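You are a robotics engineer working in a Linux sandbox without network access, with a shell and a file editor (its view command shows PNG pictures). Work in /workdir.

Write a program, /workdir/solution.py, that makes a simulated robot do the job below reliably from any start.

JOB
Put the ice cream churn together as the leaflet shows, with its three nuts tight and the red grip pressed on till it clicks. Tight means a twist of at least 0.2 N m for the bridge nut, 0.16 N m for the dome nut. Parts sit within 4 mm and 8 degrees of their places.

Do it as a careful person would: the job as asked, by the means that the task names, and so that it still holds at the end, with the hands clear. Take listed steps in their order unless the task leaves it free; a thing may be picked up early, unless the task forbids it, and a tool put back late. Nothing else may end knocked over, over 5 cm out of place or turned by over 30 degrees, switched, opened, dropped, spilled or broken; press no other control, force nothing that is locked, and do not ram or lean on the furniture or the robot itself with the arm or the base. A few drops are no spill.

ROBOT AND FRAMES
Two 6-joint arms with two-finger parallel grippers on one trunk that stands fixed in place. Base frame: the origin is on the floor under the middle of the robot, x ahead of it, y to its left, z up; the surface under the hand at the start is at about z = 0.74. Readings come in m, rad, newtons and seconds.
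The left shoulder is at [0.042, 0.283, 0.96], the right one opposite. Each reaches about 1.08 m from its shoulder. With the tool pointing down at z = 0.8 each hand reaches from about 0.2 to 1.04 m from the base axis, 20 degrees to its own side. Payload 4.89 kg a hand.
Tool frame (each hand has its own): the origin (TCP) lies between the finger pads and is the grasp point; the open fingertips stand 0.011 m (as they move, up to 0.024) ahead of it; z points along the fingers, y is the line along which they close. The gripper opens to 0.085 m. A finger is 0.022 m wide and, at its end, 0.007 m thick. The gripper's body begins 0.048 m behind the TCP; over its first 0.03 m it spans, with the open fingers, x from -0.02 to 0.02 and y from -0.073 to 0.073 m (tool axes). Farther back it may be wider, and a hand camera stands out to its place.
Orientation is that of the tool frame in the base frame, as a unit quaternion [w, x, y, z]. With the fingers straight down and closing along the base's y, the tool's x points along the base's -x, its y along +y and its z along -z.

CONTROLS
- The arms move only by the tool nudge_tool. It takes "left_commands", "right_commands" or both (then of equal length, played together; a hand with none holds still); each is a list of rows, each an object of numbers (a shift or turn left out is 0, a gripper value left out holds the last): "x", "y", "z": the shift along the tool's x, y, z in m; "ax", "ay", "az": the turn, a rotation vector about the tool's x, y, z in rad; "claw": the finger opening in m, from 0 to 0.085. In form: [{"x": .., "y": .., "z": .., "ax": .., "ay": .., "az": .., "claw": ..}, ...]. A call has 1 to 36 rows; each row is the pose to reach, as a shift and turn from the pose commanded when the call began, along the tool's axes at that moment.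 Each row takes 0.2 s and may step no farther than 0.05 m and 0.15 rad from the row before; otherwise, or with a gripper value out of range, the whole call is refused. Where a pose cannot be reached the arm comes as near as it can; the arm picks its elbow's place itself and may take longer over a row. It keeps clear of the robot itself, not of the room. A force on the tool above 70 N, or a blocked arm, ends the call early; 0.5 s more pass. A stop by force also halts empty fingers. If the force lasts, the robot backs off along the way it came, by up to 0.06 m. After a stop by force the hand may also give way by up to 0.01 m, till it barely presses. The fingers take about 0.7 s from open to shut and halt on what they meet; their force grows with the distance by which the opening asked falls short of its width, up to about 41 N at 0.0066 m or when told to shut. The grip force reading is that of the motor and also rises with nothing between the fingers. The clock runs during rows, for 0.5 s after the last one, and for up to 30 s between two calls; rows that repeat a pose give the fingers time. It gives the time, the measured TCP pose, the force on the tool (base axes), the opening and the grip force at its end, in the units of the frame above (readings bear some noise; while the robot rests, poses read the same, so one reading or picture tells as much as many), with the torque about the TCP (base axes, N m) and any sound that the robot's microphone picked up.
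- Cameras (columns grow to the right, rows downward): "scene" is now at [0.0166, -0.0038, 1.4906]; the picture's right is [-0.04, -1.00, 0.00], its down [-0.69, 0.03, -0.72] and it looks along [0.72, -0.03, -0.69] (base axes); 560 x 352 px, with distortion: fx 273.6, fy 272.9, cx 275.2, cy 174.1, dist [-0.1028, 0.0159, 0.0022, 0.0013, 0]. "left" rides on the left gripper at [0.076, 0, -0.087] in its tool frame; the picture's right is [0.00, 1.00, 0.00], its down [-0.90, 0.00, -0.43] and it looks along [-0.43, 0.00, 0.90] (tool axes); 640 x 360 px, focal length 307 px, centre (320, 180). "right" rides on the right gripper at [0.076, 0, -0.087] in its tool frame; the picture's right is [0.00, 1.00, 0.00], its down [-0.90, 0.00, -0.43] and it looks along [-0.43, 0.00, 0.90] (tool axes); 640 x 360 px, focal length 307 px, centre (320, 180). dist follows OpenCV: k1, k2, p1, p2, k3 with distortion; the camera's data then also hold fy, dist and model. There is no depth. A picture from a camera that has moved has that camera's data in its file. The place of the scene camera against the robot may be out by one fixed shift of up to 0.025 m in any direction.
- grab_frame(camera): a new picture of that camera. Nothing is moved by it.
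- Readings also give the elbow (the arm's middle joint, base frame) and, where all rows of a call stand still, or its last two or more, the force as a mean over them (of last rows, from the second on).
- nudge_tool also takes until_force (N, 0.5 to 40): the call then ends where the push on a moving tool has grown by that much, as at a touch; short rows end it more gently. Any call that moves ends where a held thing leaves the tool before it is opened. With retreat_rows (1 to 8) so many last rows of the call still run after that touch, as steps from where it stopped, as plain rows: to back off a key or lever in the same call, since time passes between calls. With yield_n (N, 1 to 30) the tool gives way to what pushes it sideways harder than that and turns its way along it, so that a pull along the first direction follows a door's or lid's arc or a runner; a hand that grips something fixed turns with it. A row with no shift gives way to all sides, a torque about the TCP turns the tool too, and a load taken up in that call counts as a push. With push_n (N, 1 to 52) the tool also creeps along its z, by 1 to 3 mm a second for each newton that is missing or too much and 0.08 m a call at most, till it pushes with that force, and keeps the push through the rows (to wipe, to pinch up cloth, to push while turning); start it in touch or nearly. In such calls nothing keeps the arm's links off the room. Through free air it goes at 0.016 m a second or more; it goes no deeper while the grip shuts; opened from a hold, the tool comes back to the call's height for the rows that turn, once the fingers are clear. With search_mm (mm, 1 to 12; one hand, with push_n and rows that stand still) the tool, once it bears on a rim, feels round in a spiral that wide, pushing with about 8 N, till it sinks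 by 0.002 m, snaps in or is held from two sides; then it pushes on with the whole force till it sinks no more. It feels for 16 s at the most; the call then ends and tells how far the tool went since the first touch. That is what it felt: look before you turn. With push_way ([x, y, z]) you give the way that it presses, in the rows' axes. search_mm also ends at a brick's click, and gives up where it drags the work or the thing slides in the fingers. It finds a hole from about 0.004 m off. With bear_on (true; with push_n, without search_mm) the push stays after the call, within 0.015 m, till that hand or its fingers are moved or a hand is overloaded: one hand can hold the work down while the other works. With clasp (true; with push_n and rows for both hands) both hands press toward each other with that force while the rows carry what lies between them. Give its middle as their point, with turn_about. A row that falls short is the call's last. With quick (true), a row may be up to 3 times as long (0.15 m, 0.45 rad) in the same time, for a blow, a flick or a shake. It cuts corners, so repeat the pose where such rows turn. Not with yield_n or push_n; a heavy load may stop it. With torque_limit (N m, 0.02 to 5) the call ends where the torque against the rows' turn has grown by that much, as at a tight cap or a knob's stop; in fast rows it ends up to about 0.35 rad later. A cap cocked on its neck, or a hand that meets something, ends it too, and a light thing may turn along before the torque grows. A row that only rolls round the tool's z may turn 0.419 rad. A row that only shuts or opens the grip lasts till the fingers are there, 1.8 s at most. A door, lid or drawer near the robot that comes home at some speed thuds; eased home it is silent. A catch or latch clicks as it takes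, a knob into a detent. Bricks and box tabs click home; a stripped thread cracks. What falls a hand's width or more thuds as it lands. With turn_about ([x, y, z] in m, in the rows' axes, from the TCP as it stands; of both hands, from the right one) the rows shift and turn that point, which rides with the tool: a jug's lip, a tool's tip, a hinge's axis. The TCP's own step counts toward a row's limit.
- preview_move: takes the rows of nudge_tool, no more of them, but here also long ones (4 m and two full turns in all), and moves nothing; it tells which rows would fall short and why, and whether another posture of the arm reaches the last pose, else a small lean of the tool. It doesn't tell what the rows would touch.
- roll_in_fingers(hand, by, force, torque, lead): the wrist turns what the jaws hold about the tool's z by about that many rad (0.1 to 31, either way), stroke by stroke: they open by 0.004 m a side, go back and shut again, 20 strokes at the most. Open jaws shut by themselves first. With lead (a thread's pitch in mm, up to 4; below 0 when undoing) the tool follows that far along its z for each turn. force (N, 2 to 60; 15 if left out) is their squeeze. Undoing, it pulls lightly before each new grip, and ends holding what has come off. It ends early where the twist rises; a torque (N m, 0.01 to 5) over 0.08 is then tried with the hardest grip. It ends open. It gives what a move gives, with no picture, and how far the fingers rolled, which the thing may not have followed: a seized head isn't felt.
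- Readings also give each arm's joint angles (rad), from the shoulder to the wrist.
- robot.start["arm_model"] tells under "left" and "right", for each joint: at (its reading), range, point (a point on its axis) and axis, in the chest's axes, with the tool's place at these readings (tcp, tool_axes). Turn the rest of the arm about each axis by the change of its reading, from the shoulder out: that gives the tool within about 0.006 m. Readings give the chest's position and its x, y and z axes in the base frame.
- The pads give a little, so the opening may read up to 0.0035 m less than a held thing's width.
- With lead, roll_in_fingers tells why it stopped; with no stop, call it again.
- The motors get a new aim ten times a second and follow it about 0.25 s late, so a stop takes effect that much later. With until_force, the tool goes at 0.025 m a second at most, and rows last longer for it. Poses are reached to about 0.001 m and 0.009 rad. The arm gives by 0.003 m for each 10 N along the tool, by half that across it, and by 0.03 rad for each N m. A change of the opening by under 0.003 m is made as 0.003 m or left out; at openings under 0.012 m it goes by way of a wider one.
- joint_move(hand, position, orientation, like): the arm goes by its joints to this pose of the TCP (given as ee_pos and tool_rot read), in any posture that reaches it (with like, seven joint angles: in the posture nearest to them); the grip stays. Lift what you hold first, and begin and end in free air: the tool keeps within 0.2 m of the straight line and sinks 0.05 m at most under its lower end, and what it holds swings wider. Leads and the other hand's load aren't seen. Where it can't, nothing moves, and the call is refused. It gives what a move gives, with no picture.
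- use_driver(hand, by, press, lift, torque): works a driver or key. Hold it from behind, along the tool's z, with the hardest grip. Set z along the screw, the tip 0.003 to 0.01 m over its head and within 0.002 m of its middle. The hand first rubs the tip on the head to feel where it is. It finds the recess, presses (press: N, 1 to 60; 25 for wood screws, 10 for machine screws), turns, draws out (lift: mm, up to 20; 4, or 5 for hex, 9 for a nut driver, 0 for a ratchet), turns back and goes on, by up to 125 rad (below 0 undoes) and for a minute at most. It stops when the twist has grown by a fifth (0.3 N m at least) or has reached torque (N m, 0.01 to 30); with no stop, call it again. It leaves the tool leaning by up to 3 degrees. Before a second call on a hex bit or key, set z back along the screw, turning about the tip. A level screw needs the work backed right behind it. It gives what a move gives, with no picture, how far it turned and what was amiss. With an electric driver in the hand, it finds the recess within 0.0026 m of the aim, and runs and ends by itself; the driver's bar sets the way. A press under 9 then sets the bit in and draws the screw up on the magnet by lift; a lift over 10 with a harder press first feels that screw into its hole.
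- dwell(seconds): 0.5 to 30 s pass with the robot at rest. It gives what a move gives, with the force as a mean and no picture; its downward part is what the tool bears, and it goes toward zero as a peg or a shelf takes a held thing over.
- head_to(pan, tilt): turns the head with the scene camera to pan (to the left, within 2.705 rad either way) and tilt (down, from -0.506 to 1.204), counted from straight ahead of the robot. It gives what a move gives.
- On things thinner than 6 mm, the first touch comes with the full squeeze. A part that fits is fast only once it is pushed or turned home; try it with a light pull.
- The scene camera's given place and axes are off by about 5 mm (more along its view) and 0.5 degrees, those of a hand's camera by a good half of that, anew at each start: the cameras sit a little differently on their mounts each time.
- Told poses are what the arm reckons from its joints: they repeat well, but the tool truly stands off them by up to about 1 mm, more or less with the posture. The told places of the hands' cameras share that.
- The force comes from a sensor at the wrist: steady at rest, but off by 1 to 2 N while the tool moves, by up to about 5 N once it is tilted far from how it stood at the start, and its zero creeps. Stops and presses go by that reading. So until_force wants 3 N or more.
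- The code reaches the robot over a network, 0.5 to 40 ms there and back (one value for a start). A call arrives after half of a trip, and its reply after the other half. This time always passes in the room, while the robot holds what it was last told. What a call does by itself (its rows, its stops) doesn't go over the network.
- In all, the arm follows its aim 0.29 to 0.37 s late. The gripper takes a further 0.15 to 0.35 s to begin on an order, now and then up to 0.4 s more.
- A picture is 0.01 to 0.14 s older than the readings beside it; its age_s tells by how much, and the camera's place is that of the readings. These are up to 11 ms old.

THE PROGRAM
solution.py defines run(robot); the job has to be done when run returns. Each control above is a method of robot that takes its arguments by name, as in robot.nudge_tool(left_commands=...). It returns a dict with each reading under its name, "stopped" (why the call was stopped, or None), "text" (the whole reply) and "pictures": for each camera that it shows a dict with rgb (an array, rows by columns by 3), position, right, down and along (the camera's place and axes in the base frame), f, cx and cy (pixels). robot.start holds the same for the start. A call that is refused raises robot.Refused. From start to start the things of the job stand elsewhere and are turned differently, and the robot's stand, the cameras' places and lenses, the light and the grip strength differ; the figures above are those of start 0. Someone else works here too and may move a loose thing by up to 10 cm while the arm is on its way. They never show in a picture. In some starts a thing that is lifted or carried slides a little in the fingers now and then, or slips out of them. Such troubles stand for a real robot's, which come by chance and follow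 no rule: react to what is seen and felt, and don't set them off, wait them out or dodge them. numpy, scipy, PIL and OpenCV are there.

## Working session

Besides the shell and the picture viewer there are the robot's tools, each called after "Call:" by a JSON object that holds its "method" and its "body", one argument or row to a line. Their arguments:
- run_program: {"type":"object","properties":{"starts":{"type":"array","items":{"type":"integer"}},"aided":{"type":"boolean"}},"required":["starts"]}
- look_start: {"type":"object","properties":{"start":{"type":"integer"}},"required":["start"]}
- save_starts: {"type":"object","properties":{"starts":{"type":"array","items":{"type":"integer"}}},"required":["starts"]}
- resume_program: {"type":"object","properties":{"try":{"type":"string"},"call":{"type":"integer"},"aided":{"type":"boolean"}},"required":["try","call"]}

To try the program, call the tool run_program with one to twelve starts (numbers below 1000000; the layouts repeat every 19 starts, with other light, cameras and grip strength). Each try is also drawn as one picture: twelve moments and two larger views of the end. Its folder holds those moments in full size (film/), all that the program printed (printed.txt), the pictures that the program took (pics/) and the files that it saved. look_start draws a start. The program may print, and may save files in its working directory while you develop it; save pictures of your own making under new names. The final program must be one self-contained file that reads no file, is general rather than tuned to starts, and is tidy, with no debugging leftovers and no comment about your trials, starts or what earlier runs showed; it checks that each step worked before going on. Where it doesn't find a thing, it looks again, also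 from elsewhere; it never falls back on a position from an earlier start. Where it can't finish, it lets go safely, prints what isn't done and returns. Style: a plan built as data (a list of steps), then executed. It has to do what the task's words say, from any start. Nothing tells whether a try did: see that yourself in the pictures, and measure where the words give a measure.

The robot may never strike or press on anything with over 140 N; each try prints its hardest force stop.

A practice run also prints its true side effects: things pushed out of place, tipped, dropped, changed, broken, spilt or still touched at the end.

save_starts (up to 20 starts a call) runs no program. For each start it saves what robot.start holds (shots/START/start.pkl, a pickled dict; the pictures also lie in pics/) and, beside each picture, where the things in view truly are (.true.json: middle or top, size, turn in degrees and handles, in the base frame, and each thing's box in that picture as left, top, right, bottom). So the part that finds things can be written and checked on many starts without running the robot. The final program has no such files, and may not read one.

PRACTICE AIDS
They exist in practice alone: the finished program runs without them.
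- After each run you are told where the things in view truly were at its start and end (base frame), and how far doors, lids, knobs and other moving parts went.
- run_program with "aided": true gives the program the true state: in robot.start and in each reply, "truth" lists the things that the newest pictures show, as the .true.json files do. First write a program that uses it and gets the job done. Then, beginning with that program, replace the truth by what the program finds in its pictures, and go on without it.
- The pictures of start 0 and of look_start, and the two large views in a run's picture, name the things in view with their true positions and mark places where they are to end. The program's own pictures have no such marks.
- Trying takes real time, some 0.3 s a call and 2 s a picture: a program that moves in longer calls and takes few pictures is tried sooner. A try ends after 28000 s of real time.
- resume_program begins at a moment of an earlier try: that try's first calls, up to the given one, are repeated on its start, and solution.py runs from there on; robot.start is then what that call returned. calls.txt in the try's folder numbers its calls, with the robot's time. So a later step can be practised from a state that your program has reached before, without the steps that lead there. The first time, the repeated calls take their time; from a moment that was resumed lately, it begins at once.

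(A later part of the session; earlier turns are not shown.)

```bash
cd /workdir; cat src/85_work.py
```

```text
# ----------------------------------------------------------------------------- handling the parts

TOUCH, SQUEEZE = 5.0, 0.009


def grip(thing, move, shots):
    """Go over a thing, look once more, go down and shut the fingers on it."""
    hand, grasp = move.hand, move.grasp
    likeness = inverse(thing.T) @ move.start
    hand.travel(move.start @ grasp.at @ shift(z=-APPROACH), grasp.width + move.spare)
    shot = hand.snap()
    prior = stiffness(0.002, 0.001 if thing.kind == "tub" else 0.01)
    T, matches = fit(thing.shape, thing.T, shots + [shot], prior, hand.world.solids([thing]), (3, 1.5))
    score = agreement([match for match in matches if match.shot is shot], T)
    log("pregrasp", thing.kind, round(score, 2), step_between(thing.T, T) * 1e3)
    if score < 0.6 * SURE[thing.kind]:
        thing.lost = True
        raise Trouble(f"the {thing.kind} is no longer where it was")
    thing.T = T @ likeness
    tool = thing.T @ grasp.at
    stopped = hand.line(tool @ shift(z=-0.015), 0.006, until_force=TOUCH) or hand.line(tool, 0.003, until_force=TOUCH)
    if not stopped:
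        hand.set_fingers(grasp.width - SQUEEZE)
    log("gripped", stopped, round(hand.opening * 1e3, 1), round(grasp.width * 1e3, 1), step_between(tool, hand.tool) * 1e3, hand.force)
    if stopped or not max(0.5 * MM, grasp.width - 6 * MM) < hand.opening < grasp.width + 4.5 * MM:
        let_go(hand, grasp.width + move.spare)
        raise Trouble(f"the fingers missed the {thing.kind}")
    hold = inverse(hand.tool) @ thing.T
    hand.load, hand.held_width = thing, min(hand.opening, grasp.width)
    hand.hold = moved(hold, Y * (inverse(grasp.at)[1, 3] - hold[1, 3]))


def take(thing, move, shots):
    grip(thing, move, shots)
    move.hand.go(move.hand.way_up())


def let_go(hand, opening):
    hand.load = None
    hand.set_fingers(opening)
    back = next((back for back in (APPROACH, 0.03, 0.015) if reachable(hand.side, hand.aim @ shift(z=-back))), 0)
    hand.line(hand.aim @ shift(z=-back), 0.01)


# How a part may have moved in the fingers, and how many times better it then has to fit than one that has not.
FIRM = stiffness((0.0005, 0.0003, 0.0005), (0.006, 0.007, 0.006)), 1.0
SLID = stiffness((0.0015, 0.0004, 0.0015), (0.012, 0.04, 0.012)), 1.1
SWUNG = stiffness((0.003, 0.0007, 0.003), (0.04, 0.1, 0.04)), 1.17


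def check_hold(hand, shots, gain=0.0):
    """Fit how a part sits in the fingers, allowing for its having slid or swung between them. The new fit is taken if
    it is so many times as good as the old."""
    riding = [copy.copy(shot) for shot in shots]
    for shot in riding:
        shot.screens = [(shape, inverse(shot.tool) @ T) for shape, T in hand.world.solids([hand.load])]
        shot.tool = np.eye(4)
    shape, pads = hand.load.shape, np.array([0, 0, 0.015])
    lever = np.eye(6)
    lever[:3, 3:] = np.cross(np.eye(3), hand.hold[:3, 3] - pads)

    def tried(guess, prior, doubt):
        T, found = fit(shape, guess, riding, len(shots) * lever.T @ prior @ lever, (), (4, 2, 1.5), hand.hold)
        return agreement(found, T) / (doubt + max(0.0, apart(T, hand.hold)[1] - 0.2)), T

    matches, guesses = matches_for(shape, hand.hold, riding, 1.5, strictness=0.3), [hand.hold]
    for scale in (1, 2, 4):
        slips = hand.random.normal(size=(1500, 6)) * (1.5 * MM * scale, 0.5 * MM, 1.5 * MM * scale, 0.04, 0.05 * scale, 0.03)
        poses = np.array([nudged(pose(pads), slip) for slip in slips]) @ pose(-pads) @ hand.hold
        guesses += list(poses[np.argsort(-sum((match.scan(poses, 1.5) for match in matches), np.zeros(len(poses))))[:2]])
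    fits = [tried(hand.hold, *FIRM)] + [tried(guess, *slip) for slip in (SLID, SWUNG) for guess in guesses]
    score, hold = max(fits, key=first)
    log("hold", hand.load.kind, round(score, 2), step_between(hand.hold, hold) * 1e3, "firm", round(fits[0][0], 2), "old", round(agreement(matches, hand.hold), 2))
    if score > max(0.5 * SURE[hand.load.kind], gain * agreement(matches, hand.hold)):
        hand.hold = hold
        hand.load.T = hand.tool @ hold


def set_down(hand, goal):
    hand.travel(lifted(goal @ inverse(hand.hold), LIFT))
    check_hold(hand, [hand.snap()])
    tool = goal @ inverse(hand.hold)
    stopped = hand.line(lifted(tool, 0.007), 0.005, until_force=TOUCH) or hand.line(lifted(tool, -0.004), 0.001, until_force=3)
    log("set down", stopped, step_between(tool, hand.tool) * 1e3, hand.force)
    let_go(hand, hand.opening + 0.012)


def resting_places(world, thing, lane=()):
    """Poses in which a thing rests squarely at free spots, in batches: the most upright and the handiest first."""
    for R in sorted(map(first, RESTS[thing.kind][thing.kind == "dasher":]), key=lean):
        if abs(wrap(lean(R), np.pi / 2)) < 0.1:
            rests = [set_on(thing.shape, turn(Z, yaw) @ R, (0, 0, 0)) for yaw in np.arange(12) * np.pi / 6]
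            spots = world.free_places(thing, rests, lane)
            turns = likenesses(thing.kind) if lean(R) > 0.1 else np.eye(4)[None]
            for batch in filter(None, (spots[:3], spots[3:])):
                yield np.concatenate([T @ turns for places in batch for T in places])


def put_back(hand):
    """Set what a hand holds down on the table or, where the fingers would meet that first, let it go just over it."""
    grasp = Grasp(inverse(hand.hold), hand.opening, 0.0)
    batches = list(resting_places(hand.world, hand.load))
    for drop, goals in itertools.product((0.0, 0.005, 0.012, 0.025), batches):
        goals = lifted(goals, drop)
        costs = strain(hand.side, goals @ grasp.at) + strain(hand.side, lifted(goals @ grasp.at, LIFT))
        found = first_free(hand, hand.load, goals, costs, grasp, LIFT, (0.012,))
        if found:
            return set_down(hand, found[0])
    raise Trouble(f"there is no place to put the {hand.load.kind}")


def plan_aside(hands, thing, is_good, lane=()):
    """A move to a free and handy place, as nearly upright as one grasp can make a thing, at a pose that is good."""
    for goals in resting_places(hands[0].world, thing, lane):
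        for _ in range(10):
            move = plan_move(hands, thing, goals, LIFT, GRASPS[thing.kind] + SIDE_GRASPS.get(thing.kind, []))
            if not move:
                break
            if is_good(move.goal):
                return move
            goals = np.array([T for T in goals if not alike(thing.kind, T, move.goal)]).reshape(-1, 4, 4)
    return None


def put_aside(thing, move, shots):
    log("aside", thing.kind, round(np.degrees(lean(move.goal))), move.goal[:3, 3])
    take(thing, move, shots)
    set_down(move.hand, move.goal)


def clear_away(eyes, thing, lane, is_good=lambda T: True):
    shots = eyes.locate(thing)
    thing.margin = 0
    move = plan_aside(eyes.hands, thing, is_good, [lane])
    if move:
        put_aside(thing, move, shots)
    return bool(move)


def recover(hands):
    """After trouble: the hands rise clear of the work, and put down what they hold."""
    for hand in hands:
        if hand.load:
            hand.set_fingers(hand.held_width - SQUEEZE)
        if hand.room(hand.aim) < TRAVEL_ROOM:
            hand.play(hand.way_up(), until_force=12)
        if hand.load:
            put_back(hand)
```

```bash
cd /workdir; cat src/50_world.py
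```

```text
# ----------------------------------------------------------------------------- what stands where


class Trouble(Exception):
    """Something did not work out; the step may be tried again."""


class Setback(Trouble):
    """What the step before did has come undone."""


class Thing:
    """Something on the table, with the room to keep round it. A held thing rides with its hand."""

    def __init__(self, kind, T, margin=3 * MM, shape=None):
        self.kind, self.T, self.margin, self.own_shape = kind, T, margin, shape
        self.lost = self.fitted = self.fast = False
        self.home, self.fetched = None, 0

    @contextlib.contextmanager
    def as_if_at(self, T):
        now, self.T = self.T, T
        try:
            yield
        finally:
            self.T = now

    @property
    def shape(self):
        return self.own_shape or SHAPES[self.kind]

    @property
    def centre(self):
        return carry(self.T, self.shape.centre)

    @property
    def skin(self):
        return carry(self.T, self.shape.skin)


def gap_from_above(points, others):
    return float(cKDTree(others[:, :2]).query(points[:, :2])[0].min())


class World:
    def __init__(self):
        self.things, self.sounds = [], []
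        self.table = np.eye(4)

    def all(self, *kinds):
        return [thing for thing in self.things if thing.kind in kinds]

    def loose(self, *kinds):
        """The parts that are yet to be fitted."""
        return [thing for thing in self.all(*(kinds or GRASPS)) if not thing.fitted]

    def solids(self, skip=()):
        return [(t.shape, t.T) for t in self.things if t not in skip]

    def room(self, balls, skip=(), within=0.03):
        """The least room that each set of balls (..., n, 4) has from the table, what borders it, and the things."""
        flat = balls.reshape(-1, 4)
        points, radii = flat[:, :3], flat[:, 3]
        ahead, left, up = carry(inverse(self.table), points).T
        walls = [up, TABLE_DEPTH - ahead, TABLE_WIDTH / 2 + 0.01 + left, np.maximum(TABLE_WIDTH / 2 + 0.1 - left, up - 0.25)]
        room = np.minimum(np.min(walls, 0) - radii, within)
        for thing in self.things:
            if thing not in skip:
                wanted = radii + thing.margin
                near = np.flatnonzero(((points - thing.centre) ** 2).sum(1) < (thing.shape.radius + wanted + within) ** 2)
                if len(near):
                    gaps = thing.shape.distance(carry(inverse(thing.T), points[near]), within + wanted[near].max())
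                    room[near] = np.minimum(room[near], gaps - wanted[near])
        return room.reshape(balls.shape[:-1]).min(-1)

    def floor_at(self, points):
        """The height of the flat under each point, the table's or a board's; NaN next to an edge."""
        local = carry(inverse(self.table), points)
        floor = np.where((local[..., 0] > 0.04) & (np.abs(local[..., 1]) < TABLE_WIDTH / 2 - 0.04), TABLE, np.nan)
        for board in self.all("board"):
            inside = (board.shape.points.max(0) - np.abs(carry(inverse(board.T), points)))[..., :2].min(-1)
            floor = np.where(inside > 6 * MM, BOARD, np.where(inside < -6 * MM, floor, np.nan))
        return floor

    def free_places(self, thing, rests, lane=()):
        """For some spots, the handiest first: those of a thing's rests that stand there on one flat, clear of all else
        and of a lane."""
        spots = grid_over(self.table, np.arange(0.05, 0.42, 0.015), np.arange(-0.42, 0.53, 0.015)).reshape(-1, 3)
        spots[:, 2] = self.floor_at(spots)
        spots = spots[np.isfinite(spots[:, 2])]
        clutter = cKDTree(np.vstack([t.skin for t in self.things if t is not thing and t.kind != "board"] + list(lane))[:, :2])
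        gaps = []
        for T in rests:
            skin = carry(T, thing.shape.skin)
            feet, skin = skin[skin[:, 2] < 0.012], skin[::1 + len(skin) // 40]
            flat = (self.floor_at(spots[:, None] + feet) == spots[:, 2:]).all(1)
            gaps.append(flat * np.minimum(clutter.query(spots[:, None, :2] + skin[:, :2], distance_upper_bound=0.08)[0].min(1), 0.08))
        gaps = np.transpose(gaps)
        stretch = np.min([np.linalg.norm((spots - shoulder(side))[:, :2], axis=1) for side in SIDE], 0)
        cost = 0.5 * np.maximum(stretch, 0.65) + 0.08 * np.linalg.norm(spots - thing.centre, axis=1) - gaps.mean(1)
        chosen = []
        for i in np.argsort(cost):
            if gaps[i].max() > 0.02 and all(np.linalg.norm(spots[i] - spots[k]) > 0.09 for k in chosen):
                chosen.append(i)
        return [[moved(T, spots[i]) for T, gap in zip(rests, gaps[i]) if gap > 0.02] for i in chosen[:8]]


# ----------------------------------------------------------------------------- moving a hand

ROW_SHIFT, ROW_TURN, CALL_ROWS = 0.045, 0.135, 36
TRAVEL_ROOM, ARM_GAP, APPROACH, LIFT = 0.018, 0.01, 0.045, 0.03


def straight(A, B, step=ROW_SHIFT, spin=ROW_TURN):
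    distance, angle = apart(A, B)
    count = max(1, int(np.ceil(max(distance / step, angle / spin))))
    return [blend(A, B, (i + 1) / count) for i in range(count)]


def with_halves(poses):
    return np.array([T for A, B in zip(poses, poses[1:]) for T in (blend(A, B, 0.5), B)])


@functools.cache
def facings(slope):
    """Camera orientations that look down at the given slope, from all sides and at all rolls."""
    angles = np.arange(12) * np.pi / 6
    return np.array([frame(0, -np.cos(slope) * level(bearing) - np.sin(slope) * Z, level(bearing + np.pi / 2)) @ turn(Z, roll)
                     for bearing in angles + slope for roll in angles])


def read_pose(reply, side):
    w, x, y, z = reply[side + "_tool_rot"]
    return pose(reply[side + "_ee_pos"], Rotation.from_quat([x, y, z, w]).as_matrix())


class Hand:
    """One arm: where it is told to be (aim), where it is (tool), and what it holds (load, at `hold` in tool axes)."""

    def __init__(self, robot, side, world):
        self.robot, self.side, self.world = robot, side, world
        self.reply = robot.start
        self.mount = NOMINAL_MOUNT
        self.other, self.stays = None, False
        self.load = self.hold = self.held_width = None
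        self.aim = self.tool
        self.random = np.random.default_rng(0)

    @property
    def tool(self):
        return read_pose(self.reply, self.side)

    @property
    def opening(self):
        return float(np.clip(self.reply[self.side + "_grip_width"], 0, WIDE_OPEN))

    @property
    def force(self):
        return np.array(self.reply[self.side + "_force"])

    @property
    def joints(self):
        return np.delete(self.reply[self.side + "_joint angles"], 2)

    def take_reply(self, reply, aim=None):
        """Take in new readings. The aim, which cannot be read, is kept near the tool."""
        self.reply = reply
        self.world.sounds.append(reply.get("heard") or "")
        on_track = aim is not None and np.less(apart(aim, self.tool), (0.002, 0.02)).all()
        self.aim = blend(aim, self.tool, 0.25) if on_track else self.tool
        if self.load:
            thing = self.load
            thing.T = self.tool @ self.hold
            if self.opening < max(0.4 * self.held_width, self.held_width - 6 * MM):
                self.load, thing.lost = None, True
                thing.T = lifted(thing.T, TABLE - lowest(thing.kind, thing.T))
                log("LOST", extras(reply))
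                raise Trouble(f"the {thing.kind} has slipped out of the fingers")

    def play(self, poses, claw=None, **options):
        """Send the tool through the poses. Returns why it stopped early, or None."""
        poses = list(poses)
        while poses:
            poses[:1] = straight(self.aim, poses[0], 1.05 * ROW_SHIFT, 1.05 * ROW_TURN)
            steps = [inverse(self.aim) @ T for T in poses[:CALL_ROWS]]
            count = next((i for i, D in enumerate(steps) if i and np.linalg.norm(rotvec(D)) > 2.8), len(steps))
            rows = [dict(zip(("x", "y", "z", "ax", "ay", "az"), np.r_[D[:3, 3], rotvec(D)].tolist())) for D in steps[:count]]
            if claw is not None:
                rows = [dict(row, claw=float(np.clip(claw, 0, WIDE_OPEN))) for row in rows]
            reply = self.robot.nudge_tool(**{self.side + "_commands": rows}, **options)
            tool, aim = read_pose(reply, self.side), poses[count - 1]
            if reply["stopped"]:
                aim = pose(tool[:3, 3], min(poses[:count], key=lambda T: apart(T, tool))[:3, :3])
            self.take_reply(reply, None if "push_n" in options else aim)
            if reply["stopped"]:
                return reply["stopped"]
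            if "push_n" not in options and apart(tool, aim)[0] > 0.02:
                raise Trouble(f"the {self.side} hand fell short of its goal")
            poses = poses[count:]
        return None

    def line(self, T, step=ROW_SHIFT, claw=None, **options):
        return self.play(straight(self.aim, T, step) + [T], claw, **options)

    def set_fingers(self, opening):
        return self.play([self.aim] * 2, claw=opening)

    def snap(self):
        return Shot(self.robot.grab_frame(camera=self.side)["pictures"][self.side], self, self.opening)

    def balls(self, tool, q, opening=None):
        gripper = gripper_balls(round((self.opening if opening is None else opening) / MM))
        return np.vstack([placed(tool, gripper), arm_balls(self.side, q)])

    def rooms(self, tools, opening=None, skip=(), loaded=True):
        """The room that arm, gripper and load have along a run of tool poses; below zero if the arm can't follow it."""
        tools = np.reshape(tools, (-1, 4, 4))
        joints = joints_for(self.side, tools)
        if not np.isfinite(joints).all() or np.abs(np.diff(joints, axis=0)).max(initial=0) > 0.8:
            return np.full(len(tools), -1.0)
        balls = np.array([self.balls(T, q, opening) for T, q in zip(tools, joints)])
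        if self.load and loaded:
            skin = np.column_stack([carry(self.hold, self.load.shape.skin), np.full(len(self.load.shape.skin), MM)])
            balls = np.concatenate([balls, [placed(T, skin) for T in tools]], 1)
        rooms = self.world.room(balls, (*skip, self.load))
        return np.minimum(rooms, self.gaps_to_other(balls)) if self.other.stays else rooms

    def room(self, tools, opening=None, skip=(), loaded=True):
        return float(self.rooms(tools, opening, skip, loaded).min())

    @contextlib.contextmanager
    def staying(self):
        """Meanwhile this arm is not moved out of the way, and the other has to keep clear of it."""
        self.stays = True
        try:
            yield
        finally:
            self.stays = False

    def gaps_to_other(self, ball_sets):
        theirs = self.other.balls(self.other.tool, self.other.joints)
        return [gap_between(balls, theirs) for balls in ball_sets]

    def leg(self, A, B, by_joints, step):
        """Poses from A to B; the wrist turns as its joints allow."""
        qa, qb = joints_for(self.side, [A, B])
        if not np.isfinite(qa).all():
            qa = self.joints
        count = 1
        while True:
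            shares = (np.arange(count) + 1) / count
            poses = [arm_chain(self.side, qa + s * (qb - qa))[2] for s in shares]
            if not by_joints:
                poses = [pose(A[:3, 3] + s * (B[:3, 3] - A[:3, 3]), T[:3, :3]) for s, T in zip(shares, poses)]
            worst = max(max(d / step, a / ROW_TURN) for d, a in map(apart, [A] + poses, poses))
            if worst <= 1:
                return poses
            count = max(count + 1, int(count * worst))

    def raised(self, T, height):
        """A pose over T, drawn toward the shoulder as far as needed to be within reach."""
        inward = unit((shoulder(self.side) - T[:3, 3]) * (1, 1, 0))
        for pull in np.arange(0, 0.3, 0.02):
            via = moved(T, max(0.0, height - T[2, 3]) * Z + pull * inward)
            if reachable(self.side, via):
                return via
        return T

    def detours(self, goal):
        yield []
        for height in (0.9, 0.97, 1.04, 1.12, 1.2):
            up, over = self.raised(self.aim, height), self.raised(goal, height)
            yield from ([up], [over], [up, over])
        for _ in range(80):
            vias = [moved(T, self.random.normal((0, 0, 0.1), (0.07, 0.07, 0.06))) for T in (self.aim, goal)]
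            if reachable(self.side, vias).all():
                yield vias

    def route(self, goal, opening=None, step=ROW_SHIFT):
        """A way to the goal that has ample room, but for its ends where these are cramped; else None."""
        ends = [(T[:3, 3], self.room(T, opening) - MM) for T in (self.aim, goal)]
        known = {}

        def is_clear(tools):
            wanted = [max(room, -0.02) + 0.25 * np.linalg.norm(tools[:, :3, 3] - end, axis=1) for end, room in ends]
            return (self.rooms(tools, opening) > np.minimum(np.min(wanted, 0), TRAVEL_ROOM)).all()

        def clear_leg(A, B):
            key = A.tobytes() + B.tobytes()
            if key not in known:
                legs = (self.leg(A, B, by_joints, step) for by_joints in (False, True))
                known[key] = next((leg for leg in legs if is_clear(with_halves([A] + leg))), None)
            return known[key]

        for vias in self.detours(goal):
            stops = [self.aim, *vias, goal]
            if all(clear_leg(A, B) for A, B in zip(stops, stops[1:])):
                legs = [clear_leg(A, B) for A, B in zip(stops, stops[1:])]
                return [T for leg in legs for T in leg + leg[-1:]]
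        return None

    def way_up(self, room=4 * MM, most=0.14):
        """Poses straight up, till the hand and its load have so much room from all that they stand in or over."""
        tools = (lifted(self.aim, rise) for rise in np.arange(LIFT, most, 0.01))
        clear = next((tool for tool in tools if self.room(tool) > room), self.raised(self.aim, self.aim[2, 3] + LIFT))
        return straight(self.aim, clear, 0.006)

    def travel(self, goal, claw=None):
        """Go to a pose by a free way, with the other arm out of it."""
        if not reachable(self.side, goal):
            raise Trouble(f"the {self.side} hand can't reach there")
        way = goal, max(claw or 0.0, self.opening), 0.03 if self.load else ROW_SHIFT
        poses = self.route(*way)
        if not poses and self.room(self.aim) < TRAVEL_ROOM:
            self.go(self.way_up(TRAVEL_ROOM, 0.3), until_force=12)
            poses = self.route(*way)
        if not poses:
            raise Trouble(f"the {self.side} hand finds no free way")
        if not self.other.stays:
            swept = np.vstack([self.balls(T, joints_for(self.side, T)) for T in poses[::-2]])
            if self.gaps_to_other([swept])[0] < 0.06:
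                self.other.park(swept)
        self.go(poses, claw)

    def go(self, poses, claw=None, **options):
        stopped = self.play(poses, claw, **options)
        if stopped:
            raise Trouble(f"the {self.side} hand was stopped on its way: {stopped}")
        if apart(self.tool, poses[-1])[0] > 0.01:
            raise Trouble(f"the {self.side} hand fell short of its goal")

    def park(self, keep_off=None):
        """Draw the hand back and up, and as far aside as it takes to keep off the given balls."""
        def gap(T):
            return 0.0 if keep_off is None else min(0.08, gap_between(self.balls(T, joints_for(self.side, T)), keep_off))

        side = SIDE[self.side]
        places = [about(shoulder(self.side), turn(Z, side * swing)) @ frame((0.43, 0.3 * side, height), -Z, -X)
                  for swing in (0, 0.35, 0.7, 1.05, 1.4) for height in (1.15, 1.32)]
        with self.other.staying():
            place = max((T for T in places if self.room(T) > 0.02), key=gap, default=self.aim)
            if apart(self.tool, place)[0] > 0.02:
                self.travel(place)

    def viewpoints(self, target, distance, slopes):
        """Reachable tool poses from which the camera faces the target, with their lines of sight."""
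        cameras = np.concatenate([facings(slope) for slope in slopes])
        sights = -cameras[:, :3, 2]
        cameras[:, :3, 3] = target + distance * sights
        tools = cameras @ inverse(self.mount)
        good = reachable(self.side, tools)
        return tools[good], sights[good]

    def effort(self, tools):
        """How much joint travel, and how much reaching across the body, the poses take."""
        q = joints_for(self.side, tools)
        return np.abs(q - self.joints) @ (1.0, 1.0, 0.5, 0.4, 0.4, 0.25) + 25 * np.maximum(0, q[..., 0] - 0.6)

    def view(self, target, distance, seen=(), slopes=(0.7, 0.9, 1.1, 1.3), skip=(), spread=0.8):
        """Take a picture of a place from a direction unlike those it was seen from."""
        for extra in (0.0, 0.04, 0.09, 0.16, 0.25):
            tools, sights = self.viewpoints(target, distance + extra, slopes)
            if not len(tools):
                continue
            cost = self.effort(tools) + 2 * np.abs(np.arcsin(sights[:, 2]) - 1.0)
            for shot in seen:
                cost += 12 * np.maximum(0, spread - np.arccos(np.clip(sights @ unit(shot.camera[:3, 3] - target), -1, 1)))
            for shape, T in self.world.solids(skip):
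                cost += 6 * (depth_of(shape.solids, carry(inverse(T), target), sights @ T[:3, :3]) < distance)
            for i in np.argsort(cost)[:60]:
                if cost[i] < cost.min() + 2 + 20 * extra and self.room(tools[i], WIDE_OPEN) > 0.022:
                    self.travel(tools[i], WIDE_OPEN)
                    return self.snap()
        raise Trouble(f"the {self.side} hand finds no place to look from")
```

```bash
cd /workdir; cat src/80_grasp.py src/82_tub.py src/86_crank.py src/25_parts.py
```

```text
# ----------------------------------------------------------------------------- choosing a grasp

DOWN = frame(0, -Z, -X)
FINGER_ROOM = 1.2 * MM


@dataclass(frozen=True)
class Grasp:
    at: np.ndarray
    width: float
    cost: float


def pinches(point, width, depths, most_lean, axes=(np.eye(4),), cost=0.0):
    """Grasps that shut on a point of a part (mm) along the y of the given axes. They lean about that line by up to so
    many degrees, and the fingertips reach past the point by one of the depths, of which the first is the best."""
    found = []
    for base in axes:
        for slant in np.radians(np.arange(-most_lean, most_lean + 1, 15)):
            for roll in (0, np.pi):
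                at = pose(np.multiply(point, MM)) @ base @ turn(Y, slant) @ DOWN @ turn(Z, roll)
                found += [Grasp(at @ shift(z=depth * MM - tip_ahead(width * MM)), width * MM, cost + 0.7 * rank)
                          for rank, depth in enumerate(depths)]
    return found


def spins(*degrees):
    return lying(*degrees, about=Z)


def anyhow(length, height, width):
    """Grasps on a small round part from the side of its foot, at a height where it has some width, or by its two ends."""
    return (pinches((0, 0, height), width, (4, 1.5, -1), 75, lying(180), 1)
            + pinches((0, 0, length / 2), length, (5.5, 2.5), 0, lying(90), 1.5))


# Grasps with which a part can be fitted, and those that are only good for moving it.
GRASPS = {
    "can": pinches((0, 40.2, 92), 3.4, (12, 7), 60),
    "pack": pinches((0, 0, 84), 44, (9, 4, 0), 90, spins(90)),
    "dasher": (pinches((0, 0, 146), 10, (14, 9), 90, spins(0, 22.5, 45, 67.5))
               + pinches((0, 0, 122), 10, (12, 6), 90, spins(0, 22.5, 45, 67.5), 1.5)),
    "ring": pinches((0, 41.6, 10.5), 10.4, (8, 5, 3, 1), 45),
    "lid": pinches((0, 0, 18), 27.6, (6, 4, 1), 45),
    "bridge": pinches((0, 0, 5), 33.7, (8, 5, 3), 45),
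    "nut": pinches((0, 0, 12.4), 27.2, (7, 4.5, 2), 90),
    "bush": pinches((0, 0, 14), 25.4, (4.5, 2, 0), 90),
    "spacer": pinches((0, 0, 6), 21, (4, 1.5, -1), 90),
    "crank": pinches((-2, 0, 6), 25, (4, 1.5, -1), 45),
    "dome": pinches((0, 0, 6), 23, (4, 1.5, -1), 90),
    "grip": pinches((0, 0, 27), 23.4, (10, 5, 2), 90),
}
SIDE_GRASPS = {
    "pack": (pinches((0, 0, 82), 17.6, (10, 4), 90) + pinches((0, 0, 47), 17.6, (10,), 45, lying(90, about=Y), 0.5)
             + pinches((0, 0, 47), 44, (6, 3), 45, [spins(90)[0] @ turn(Y, np.pi / 2)], 0.5)
             + pinches((0, 0, 47), 46, (1, -2), 45, [spins(90)[0] @ turn(Y, np.pi / 2) @ R for R in lying(12, -12)], 3)),
    "dasher": (pinches((0, 0, 112), 10, (10,), 90, [R @ turn(X, np.pi) for R in spins(0, 45)])
               + pinches((31.5, 0, 66), 4, (7,), 45, lying(90, about=Y)) + pinches((31.5, 0, 35), 4, (7,), 45, lying(90, about=Y), 1)),
    "crank": (pinches((-CRANK_THROW, 0, 25), 6.4, (9, 5), 45, spins(0, 30, 60, 90, 120, 150), 0.5)
              + pinches((-25, 0, 5.8), 11.6, (6, 3), 45, lying(90, -90), 0.5)
              + pinches((-2, 0, 6), 25, (4, 1.5), 45, lying(180), 0.5)),
    "grip": anyhow(39.6, 14, 22), "nut": anyhow(17.8, 12.4, 27.2), "bush": anyhow(20, 14, 25.4),
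    "spacer": anyhow(10.8, 6, 21), "dome": anyhow(19.8, 6, 23),
}
# How many turns about its axis leave a part as it was, and the parts that are also the same upside down.
TURNS = {"tub": 1, "pack": 2, "bridge": 2, "dasher": 4, "crank": 1}
ROUND_TURNS, REVERSIBLE = 24, ("pack", "bridge", "spacer")


def likenesses(kind):
    """The moves, in a part's own axes, after which it is as it was."""
    count = TURNS.get(kind, ROUND_TURNS)
    turns = [turn(Z, 2 * np.pi * k / count) for k in range(count)]
    flip = about(SHAPES[kind].centre, turn(X, np.pi))
    return np.array(turns + [flip @ T for T in turns if kind in REVERSIBLE])


def alike(kind, A, B):
    """Whether a part lies much the same at two poses."""
    middle = pose(SHAPES[kind].centre)
    return any(np.less(apart(A @ likeness @ middle, B @ middle), (0.04, 0.3)).all() for likeness in likenesses(kind))


def squared_up(kind, T):
    """The same pose of a part, right way up if it is reversible, and with its y axis level if it is round."""
    if kind in REVERSIBLE and lean(T) > np.pi / 2:
        T = T @ likenesses(kind)[-1]
    if kind not in TURNS and 0.1 < lean(T) < 3:
        T = frame(T[:3, 3], T[:3, 2], Z)
    return T


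def strain(side, tools):
    """How awkward tool poses are for an arm: stretched, across the body, wrist bent far or tool far from upright."""
    q = joints_for(side, tools)
    cost = (2.5 * ramp(q[..., 2], 1.0, 0.3) + 25 * np.maximum(0, q[..., 0] - 0.6) + 0.2 * np.abs(q[..., 5])
            + 2 * ramp(np.abs(q[..., 4] - np.pi / 2), 0.8, 1.3) + 1.2 * np.arccos(np.clip(-tools[..., 2, 2], -1, 1)) ** 2
            + np.abs(tools[..., 2, 1]))
    usable = (q[..., 2] > 0.4) & (np.abs(q[..., 5]) < 2.85) & (q[..., 0] < 0.85) & (np.abs(tools[..., 2, 1]) < 0.75)
    return np.where(usable, cost, np.inf)


@dataclass(frozen=True)
class Move:
    """A way to carry a part: the hand, the grasp and its spare width, and the part's poses at both ends."""
    hand: Hand
    grasp: Grasp
    spare: float
    start: np.ndarray
    goal: np.ndarray


def room_to_grip(hand, tool, width, spare, rise, skip):
    """Whether open fingers can go in or out along the tool, and shut fingers up or down."""
    along = [tool @ shift(z=-back) for back in (0, 0.008, 0.02, APPROACH)]
    upward = [lifted(tool, height) for height in np.linspace(0, rise, 2 + int(rise / 0.02))]
    return (hand.room(along, width + spare, loaded=False) > FINGER_ROOM
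            and hand.room(upward, width, skip, loaded=False) > FINGER_ROOM)


def first_free(hand, thing, poses, costs, grasp, rise, spares):
    """The cheapest of a part's poses at which a grasp has room, and the spare width to open by; else None."""
    rows = np.argsort(costs)[:np.isfinite(costs).sum()]
    if not len(rows):
        return None
    balls = gripper_balls(round(grasp.width / MM))
    rooms = hand.world.room(np.array([placed(poses[i] @ grasp.at, balls) for i in rows]), [thing], 0.005)
    for spare in spares:
        for i in rows[rooms > FINGER_ROOM][:6]:
            with thing.as_if_at(poses[i]):
                if room_to_grip(hand, poses[i] @ grasp.at, grasp.width, spare, rise, [thing]):
                    return poses[i], spare
    return None


def plan_move(hands, thing, goals, rise, grasps):
    """The handiest way to take a part from where it lies to one of the goals, coming down from `rise` over it."""
    starts = thing.T @ likenesses(thing.kind)
    options = []
    for hand in hands:
        for grasp in grasps:
            taking, putting = starts @ grasp.at, goals @ grasp.at
            pick = strain(hand.side, taking) + 0.5 * strain(hand.side, lifted(taking, LIFT))
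            put = strain(hand.side, putting) + 0.5 * strain(hand.side, lifted(putting, rise))
            options.append((grasp.cost + pick.min() + put.min(initial=np.inf), hand, grasp, pick, put))
    for cost, hand, grasp, pick, put in sorted(options, key=first):
        if np.isinf(cost):
            break
        start = first_free(hand, thing, starts, pick, grasp, LIFT, (0.016, 0.008))
        goal = start and first_free(hand, thing, goals, put, grasp, rise, (0.007,))
        if goal:
            return Move(hand, grasp, start[1], start[0], goal[0])
    return None


# ----------------------------------------------------------------------------- where the tub should stand

TUB_RADIUS = 0.092


def work_strain(T):
    """How awkward the work on a tub is for the two arms."""
    points = carry(T, [(0, 0, 0.25), (POST_SPAN * MM, 0, 0.22), (-POST_SPAN * MM, 0, 0.22)])
    tools = np.array([moved(DOWN, point) for point in points])
    costs = sorted(min(strain(side, tools).max(), 4.0) for side in SIDE)
    return costs[0] + 0.5 * costs[1]


def tub_place(world, tub):
    """The place within handy reach to which the tub can be slid without meeting a board or the table's edge."""
    spots = grid_over(world.table, np.arange(0.12, 0.4, 0.01), np.arange(-0.15, 0.151, 0.01)).reshape(-1, 3)
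    ways = np.linspace(tub.T[:3, 3], spots, 12)
    for board in world.all("board"):
        gaps = board.shape.distance(carry(inverse(board.T), ways.reshape(-1, 3)), 0.2).reshape(len(ways), -1)
        ways = ways[:, gaps.min(0) >= np.minimum(gaps[0], TUB_RADIUS + 0.008)]
    places = [pose(spot, tub.T[:3, :3]) for spot in ways[-1]]
    return min([tub.T] + places, key=lambda T: work_strain(T) + (0 if T is tub.T else 0.25 + 1.5 * apart(T, tub.T)[0]))


def towing_grasps(tub, way):
    """Grasps on the tub's wall or posts at the side that leads as it slides the given way."""
    lead = np.arctan2(*(way @ tub.T[:3, :3])[1::-1])
    grasps = []
    for off in np.radians((0, 10, -10, 20, -20)):
        grasps += pinches(level(lead + off) * 86 + 72 * Z, 11, (12,), 30, [turn(Z, lead + off - np.pi / 2)], 4 * abs(off))
    for post in (0, np.pi):
        off = abs(wrap(lead - post))
        if off < 0.7:
            grasps += pinches(level(post) * POST_SPAN + 128 * Z, 23.2, (12,), 30, spins(0, 90), 4 * off)
    return grasps


# ----------------------------------------------------------------------------- steadying and swinging the crank

FORKS = pinches((-CRANK_THROW, 0, 26), 6.4, (7,), 90, spins(0, 20, -20, 40, -40))
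FORK_OPEN, FORK_SLACK = 0.024, 0.0095


def plan_fork(hands, crank, swing=0.0, keep_off=None):
    """The handiest hand, and its poses with the fingers either side of the crank's pin as that swings by an angle."""
    arc = np.array([crank.T @ turn(Z, angle) for angle in np.linspace(0, swing, 1 + int(np.ceil(abs(swing) / 0.06)))])
    options = [(strain(hand.side, arc @ fork.at).max() + strain(hand.side, arc @ fork.at @ shift(z=-APPROACH)).max(), hand, arc @ fork.at)
               for hand in hands for fork in FORKS]
    for cost, hand, tools in sorted(options, key=first):
        if np.isinf(cost):
            break
        if keep_off is None or gap_between(hand.balls(tools[0], joints_for(hand.side, tools[0]), FORK_OPEN), keep_off) > ARM_GAP:
            way = [tools[0] @ shift(z=-APPROACH), *tools, tools[-1] @ shift(z=-APPROACH)]
            if min(hand.room(with_halves(way), FORK_OPEN, [crank]), hand.room(tools[0], FORK_OPEN)) > FINGER_ROOM:
                return hand, tools
    return None


@contextlib.contextmanager
def pin_forked(hand, tool):
    """Keep the crank's pin between a hand's fingers, loosely enough for the crank to settle."""
    hand.travel(tool @ shift(z=-APPROACH), FORK_OPEN)
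    try:
        stopped = hand.line(tool, 0.004, until_force=TOUCH) or hand.set_fingers(0.0)
        log("forked", stopped, hand.opening, hand.force)
        if stopped or not 0.002 < hand.opening < FORK_SLACK:
            raise Trouble("the fingers missed the crank's pin")
        hand.set_fingers(FORK_SLACK)
        with hand.staying():
            yield
    finally:
        let_go(hand, FORK_OPEN)


def swing_crank(eyes, crank, angle):
    plan = plan_fork(eyes.hands, crank, angle)
    if not plan:
        raise Trouble("no hand can swing the crank")
    hand, tools = plan
    with pin_forked(hand, tools[0]):
        hand.play([*tools, tools[-1]], until_force=12)
        crank.T = crank.T @ turn(Z, angle)
    eyes.measure_crank()


def plan_steadying(crank, screwers):
    """For one of the hands' ways to screw on the shaft, how the other hand steadies the crank and how far that has to
    be swung first."""
    for swing in np.radians(sorted(range(-150, 181, 30), key=abs)):
        for hand, tool in screwers:
            joints = joints_for(hand.side, tool)
            swept = np.vstack([hand.balls(tool @ turn(Z, k * np.pi / 8), joints, 0.036) for k in range(16)])
            with crank.as_if_at(crank.T @ turn(Z, swing)):
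                plan = plan_fork([hand.other], crank, keep_off=swept)
            if plan and (not swing or plan_fork([hand, hand.other], crank, swing)):
                return swing, hand, tool, plan[1][0]
    raise Trouble("no hand can steady the crank")


# ----------------------------------------------------------------------------- the churn's parts (mm; z up as fitted)

TABLE, BOARD = 0.74, 0.748
TABLE_WIDTH, TABLE_DEPTH, LEAFLET_SLOPE = 1.2, 0.85, np.radians(64)
POST_SPAN, POST_TOP, TUB_FLOOR, POCKET_RADIUS, CRANK_THROW, SHAFT_TOP = 103, 140, 14, 60, 55, 176.5


def pocket_place(k, height=0.0):
    return turn(Z, np.pi / 4 + k * np.pi / 2) @ shift(0, POCKET_RADIUS * MM, height * MM)


def tub_shape():
    solids = [Round([(0, 0), (89.2, 0), (92, 85), (81.8, 85), (79, TUB_FLOOR), (0, TUB_FLOOR)])]
    for x in (-POST_SPAN, POST_SPAN):
        solids += [Block(rectangle(23.2, 22.4, x), 25, POST_TOP, "green"), rod(2.7, POST_TOP, 161, at=shift(x * MM))]
    solids += [Block(rectangle(52, 26), TUB_FLOOR, 40, at=pocket_place(k), holes=[rectangle(45.8, 19.8)]) for k in range(4)]
    solids += [Round([(43, TUB_FLOOR), (46, TUB_FLOOR), (46, 20), (43, 20)])]
    return Shape(solids)


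def dasher_shape():
    upright = [turn(Z, a) @ turn(X, np.pi / 2) for a in (0, np.pi / 2)]
    paddles = [Block(rectangle(*size), -2, 2, "white", at) for at in upright
               for size in ((72, 10, 0, 20.5), (72, 10, 0, 78), (9, 47.5, 31.5, 49.25), (9, 47.5, -31.5, 49.25))]
    return Shape(paddles + [rod(5, 0, 157), Block(rectangle(6.8, 6.8), 157, 167.3), rod(2.5, 167.3, SHAFT_TOP)])


def crank_shape():
    side = [(-65.2, -5), (-63.5, -8.5), (-60, -10), (7, -12.6), (11.2, -11), (12.9, -7.5)]
    plate = Block(side + [(x, -y) for x, y in side[::-1]], 0, 11.6, "green", holes=[rectangle(7.8, 7.8)])
    return Shape([plate, rod(3.2, 11.6, 33, at=shift(-CRANK_THROW * MM))])


def pack_shape(long=43.8, thin=17.8, high=94.8, radius=4.5):
    sizes, blocks = np.array([long, thin, high]), []
    for axes in (np.roll(np.eye(3), k, 1) for k in range(3)):
        a, b, c = sizes @ axes
        blocks.append(Block(rounded(a, b, radius), radius - c / 2, c / 2 - radius, "blue", pose((0, 0, high / 2 * MM), axes),
                            end_edges=False))
    return Shape(blocks)


SHAPES = {
    "leaflet": Shape([Block(rectangle(6, 420), 0, 2, "white")],
                     [Block(rectangle(316, 440, 158), -3, 0, at=turn(Y, -LEAFLET_SLOPE))]),
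    "board": Shape([Block(rectangle(320, 290), 0, 8)]),
    "racks": Shape([Block(rectangle(6, 40, x, y), 8, 24) for x in (44, 72, 114, 142) for y in (27, 115)]
                   + [Block(rectangle(40, 8, -128, y), 8, 16) for y in (-65, 65)]),
    "holders": Shape([Round([(5.5, 8), (12, 8), (12, 22), (5.5, 22)], at=shift(0.108, 0.1)),
                      rod(4.5, 8, 18, at=shift(-0.015, 0.1))]),
    "tub": tub_shape(),
    "can": Shape([Round([(0, 0), (40.3, 0), (42.1, 2), (42.1, 100), (40.4, 100), (40.4, 4), (10.5, 4), (10.5, 13),
                         (5.8, 13), (5.8, 4), (0, 4)])]),
    "pack": pack_shape(),
    "dasher": dasher_shape(),
    "ring": Shape([Round([(42.7, 0), (46.9, 0), (46.9, 12), (38.5, 12), (38.5, 9), (42.7, 9)], "orange")]),
    "lid": Shape([Round([(5.5, 0), (37, 0), (37, 6.5), (45, 6.5), (45, 9), (13.7, 9), (13.7, 24.3), (5.5, 24.3)], "white")]),
    "bridge": Shape([Block(rectangle(233.6, 33.7), 0, 9.8, "green",
                           holes=[circle(8.4), circle(3.8, POST_SPAN), circle(3.8, -POST_SPAN)])]),
    "nut": Shape([Round([(3, 0), (7, 0), (7, 7.4), (13.6, 7.4), (13.25, 17.8), (3, 17.8)], "dark")]),
    "bush": Shape([Round([(5.3, 0), (7.6, 0), (7.6, 8), (12.7, 8), (12.85, 19.6), (5.3, 19.6)], "brass")]),
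    "spacer": Shape([Round([(5.4, 0), (10.35, 0), (10.35, 11), (5.4, 11)], "green")]),
    "crank": crank_shape(),
    "dome": Shape([Round([(3, 0), (11.7, 0), (11.7, 9.5), (11.4, 9.5), (10.2, 14), (6.3, 18), (0, 19.8), (0, 10), (3, 10)],
                         "brass")]),
    "grip": Shape([Round([(3.8, 0), (10.9, 0), (10.9, 18), (11.8, 33.7), (9, 39.6), (0, 39.6), (0, 24), (3.8, 24)], "red")]),
}
```

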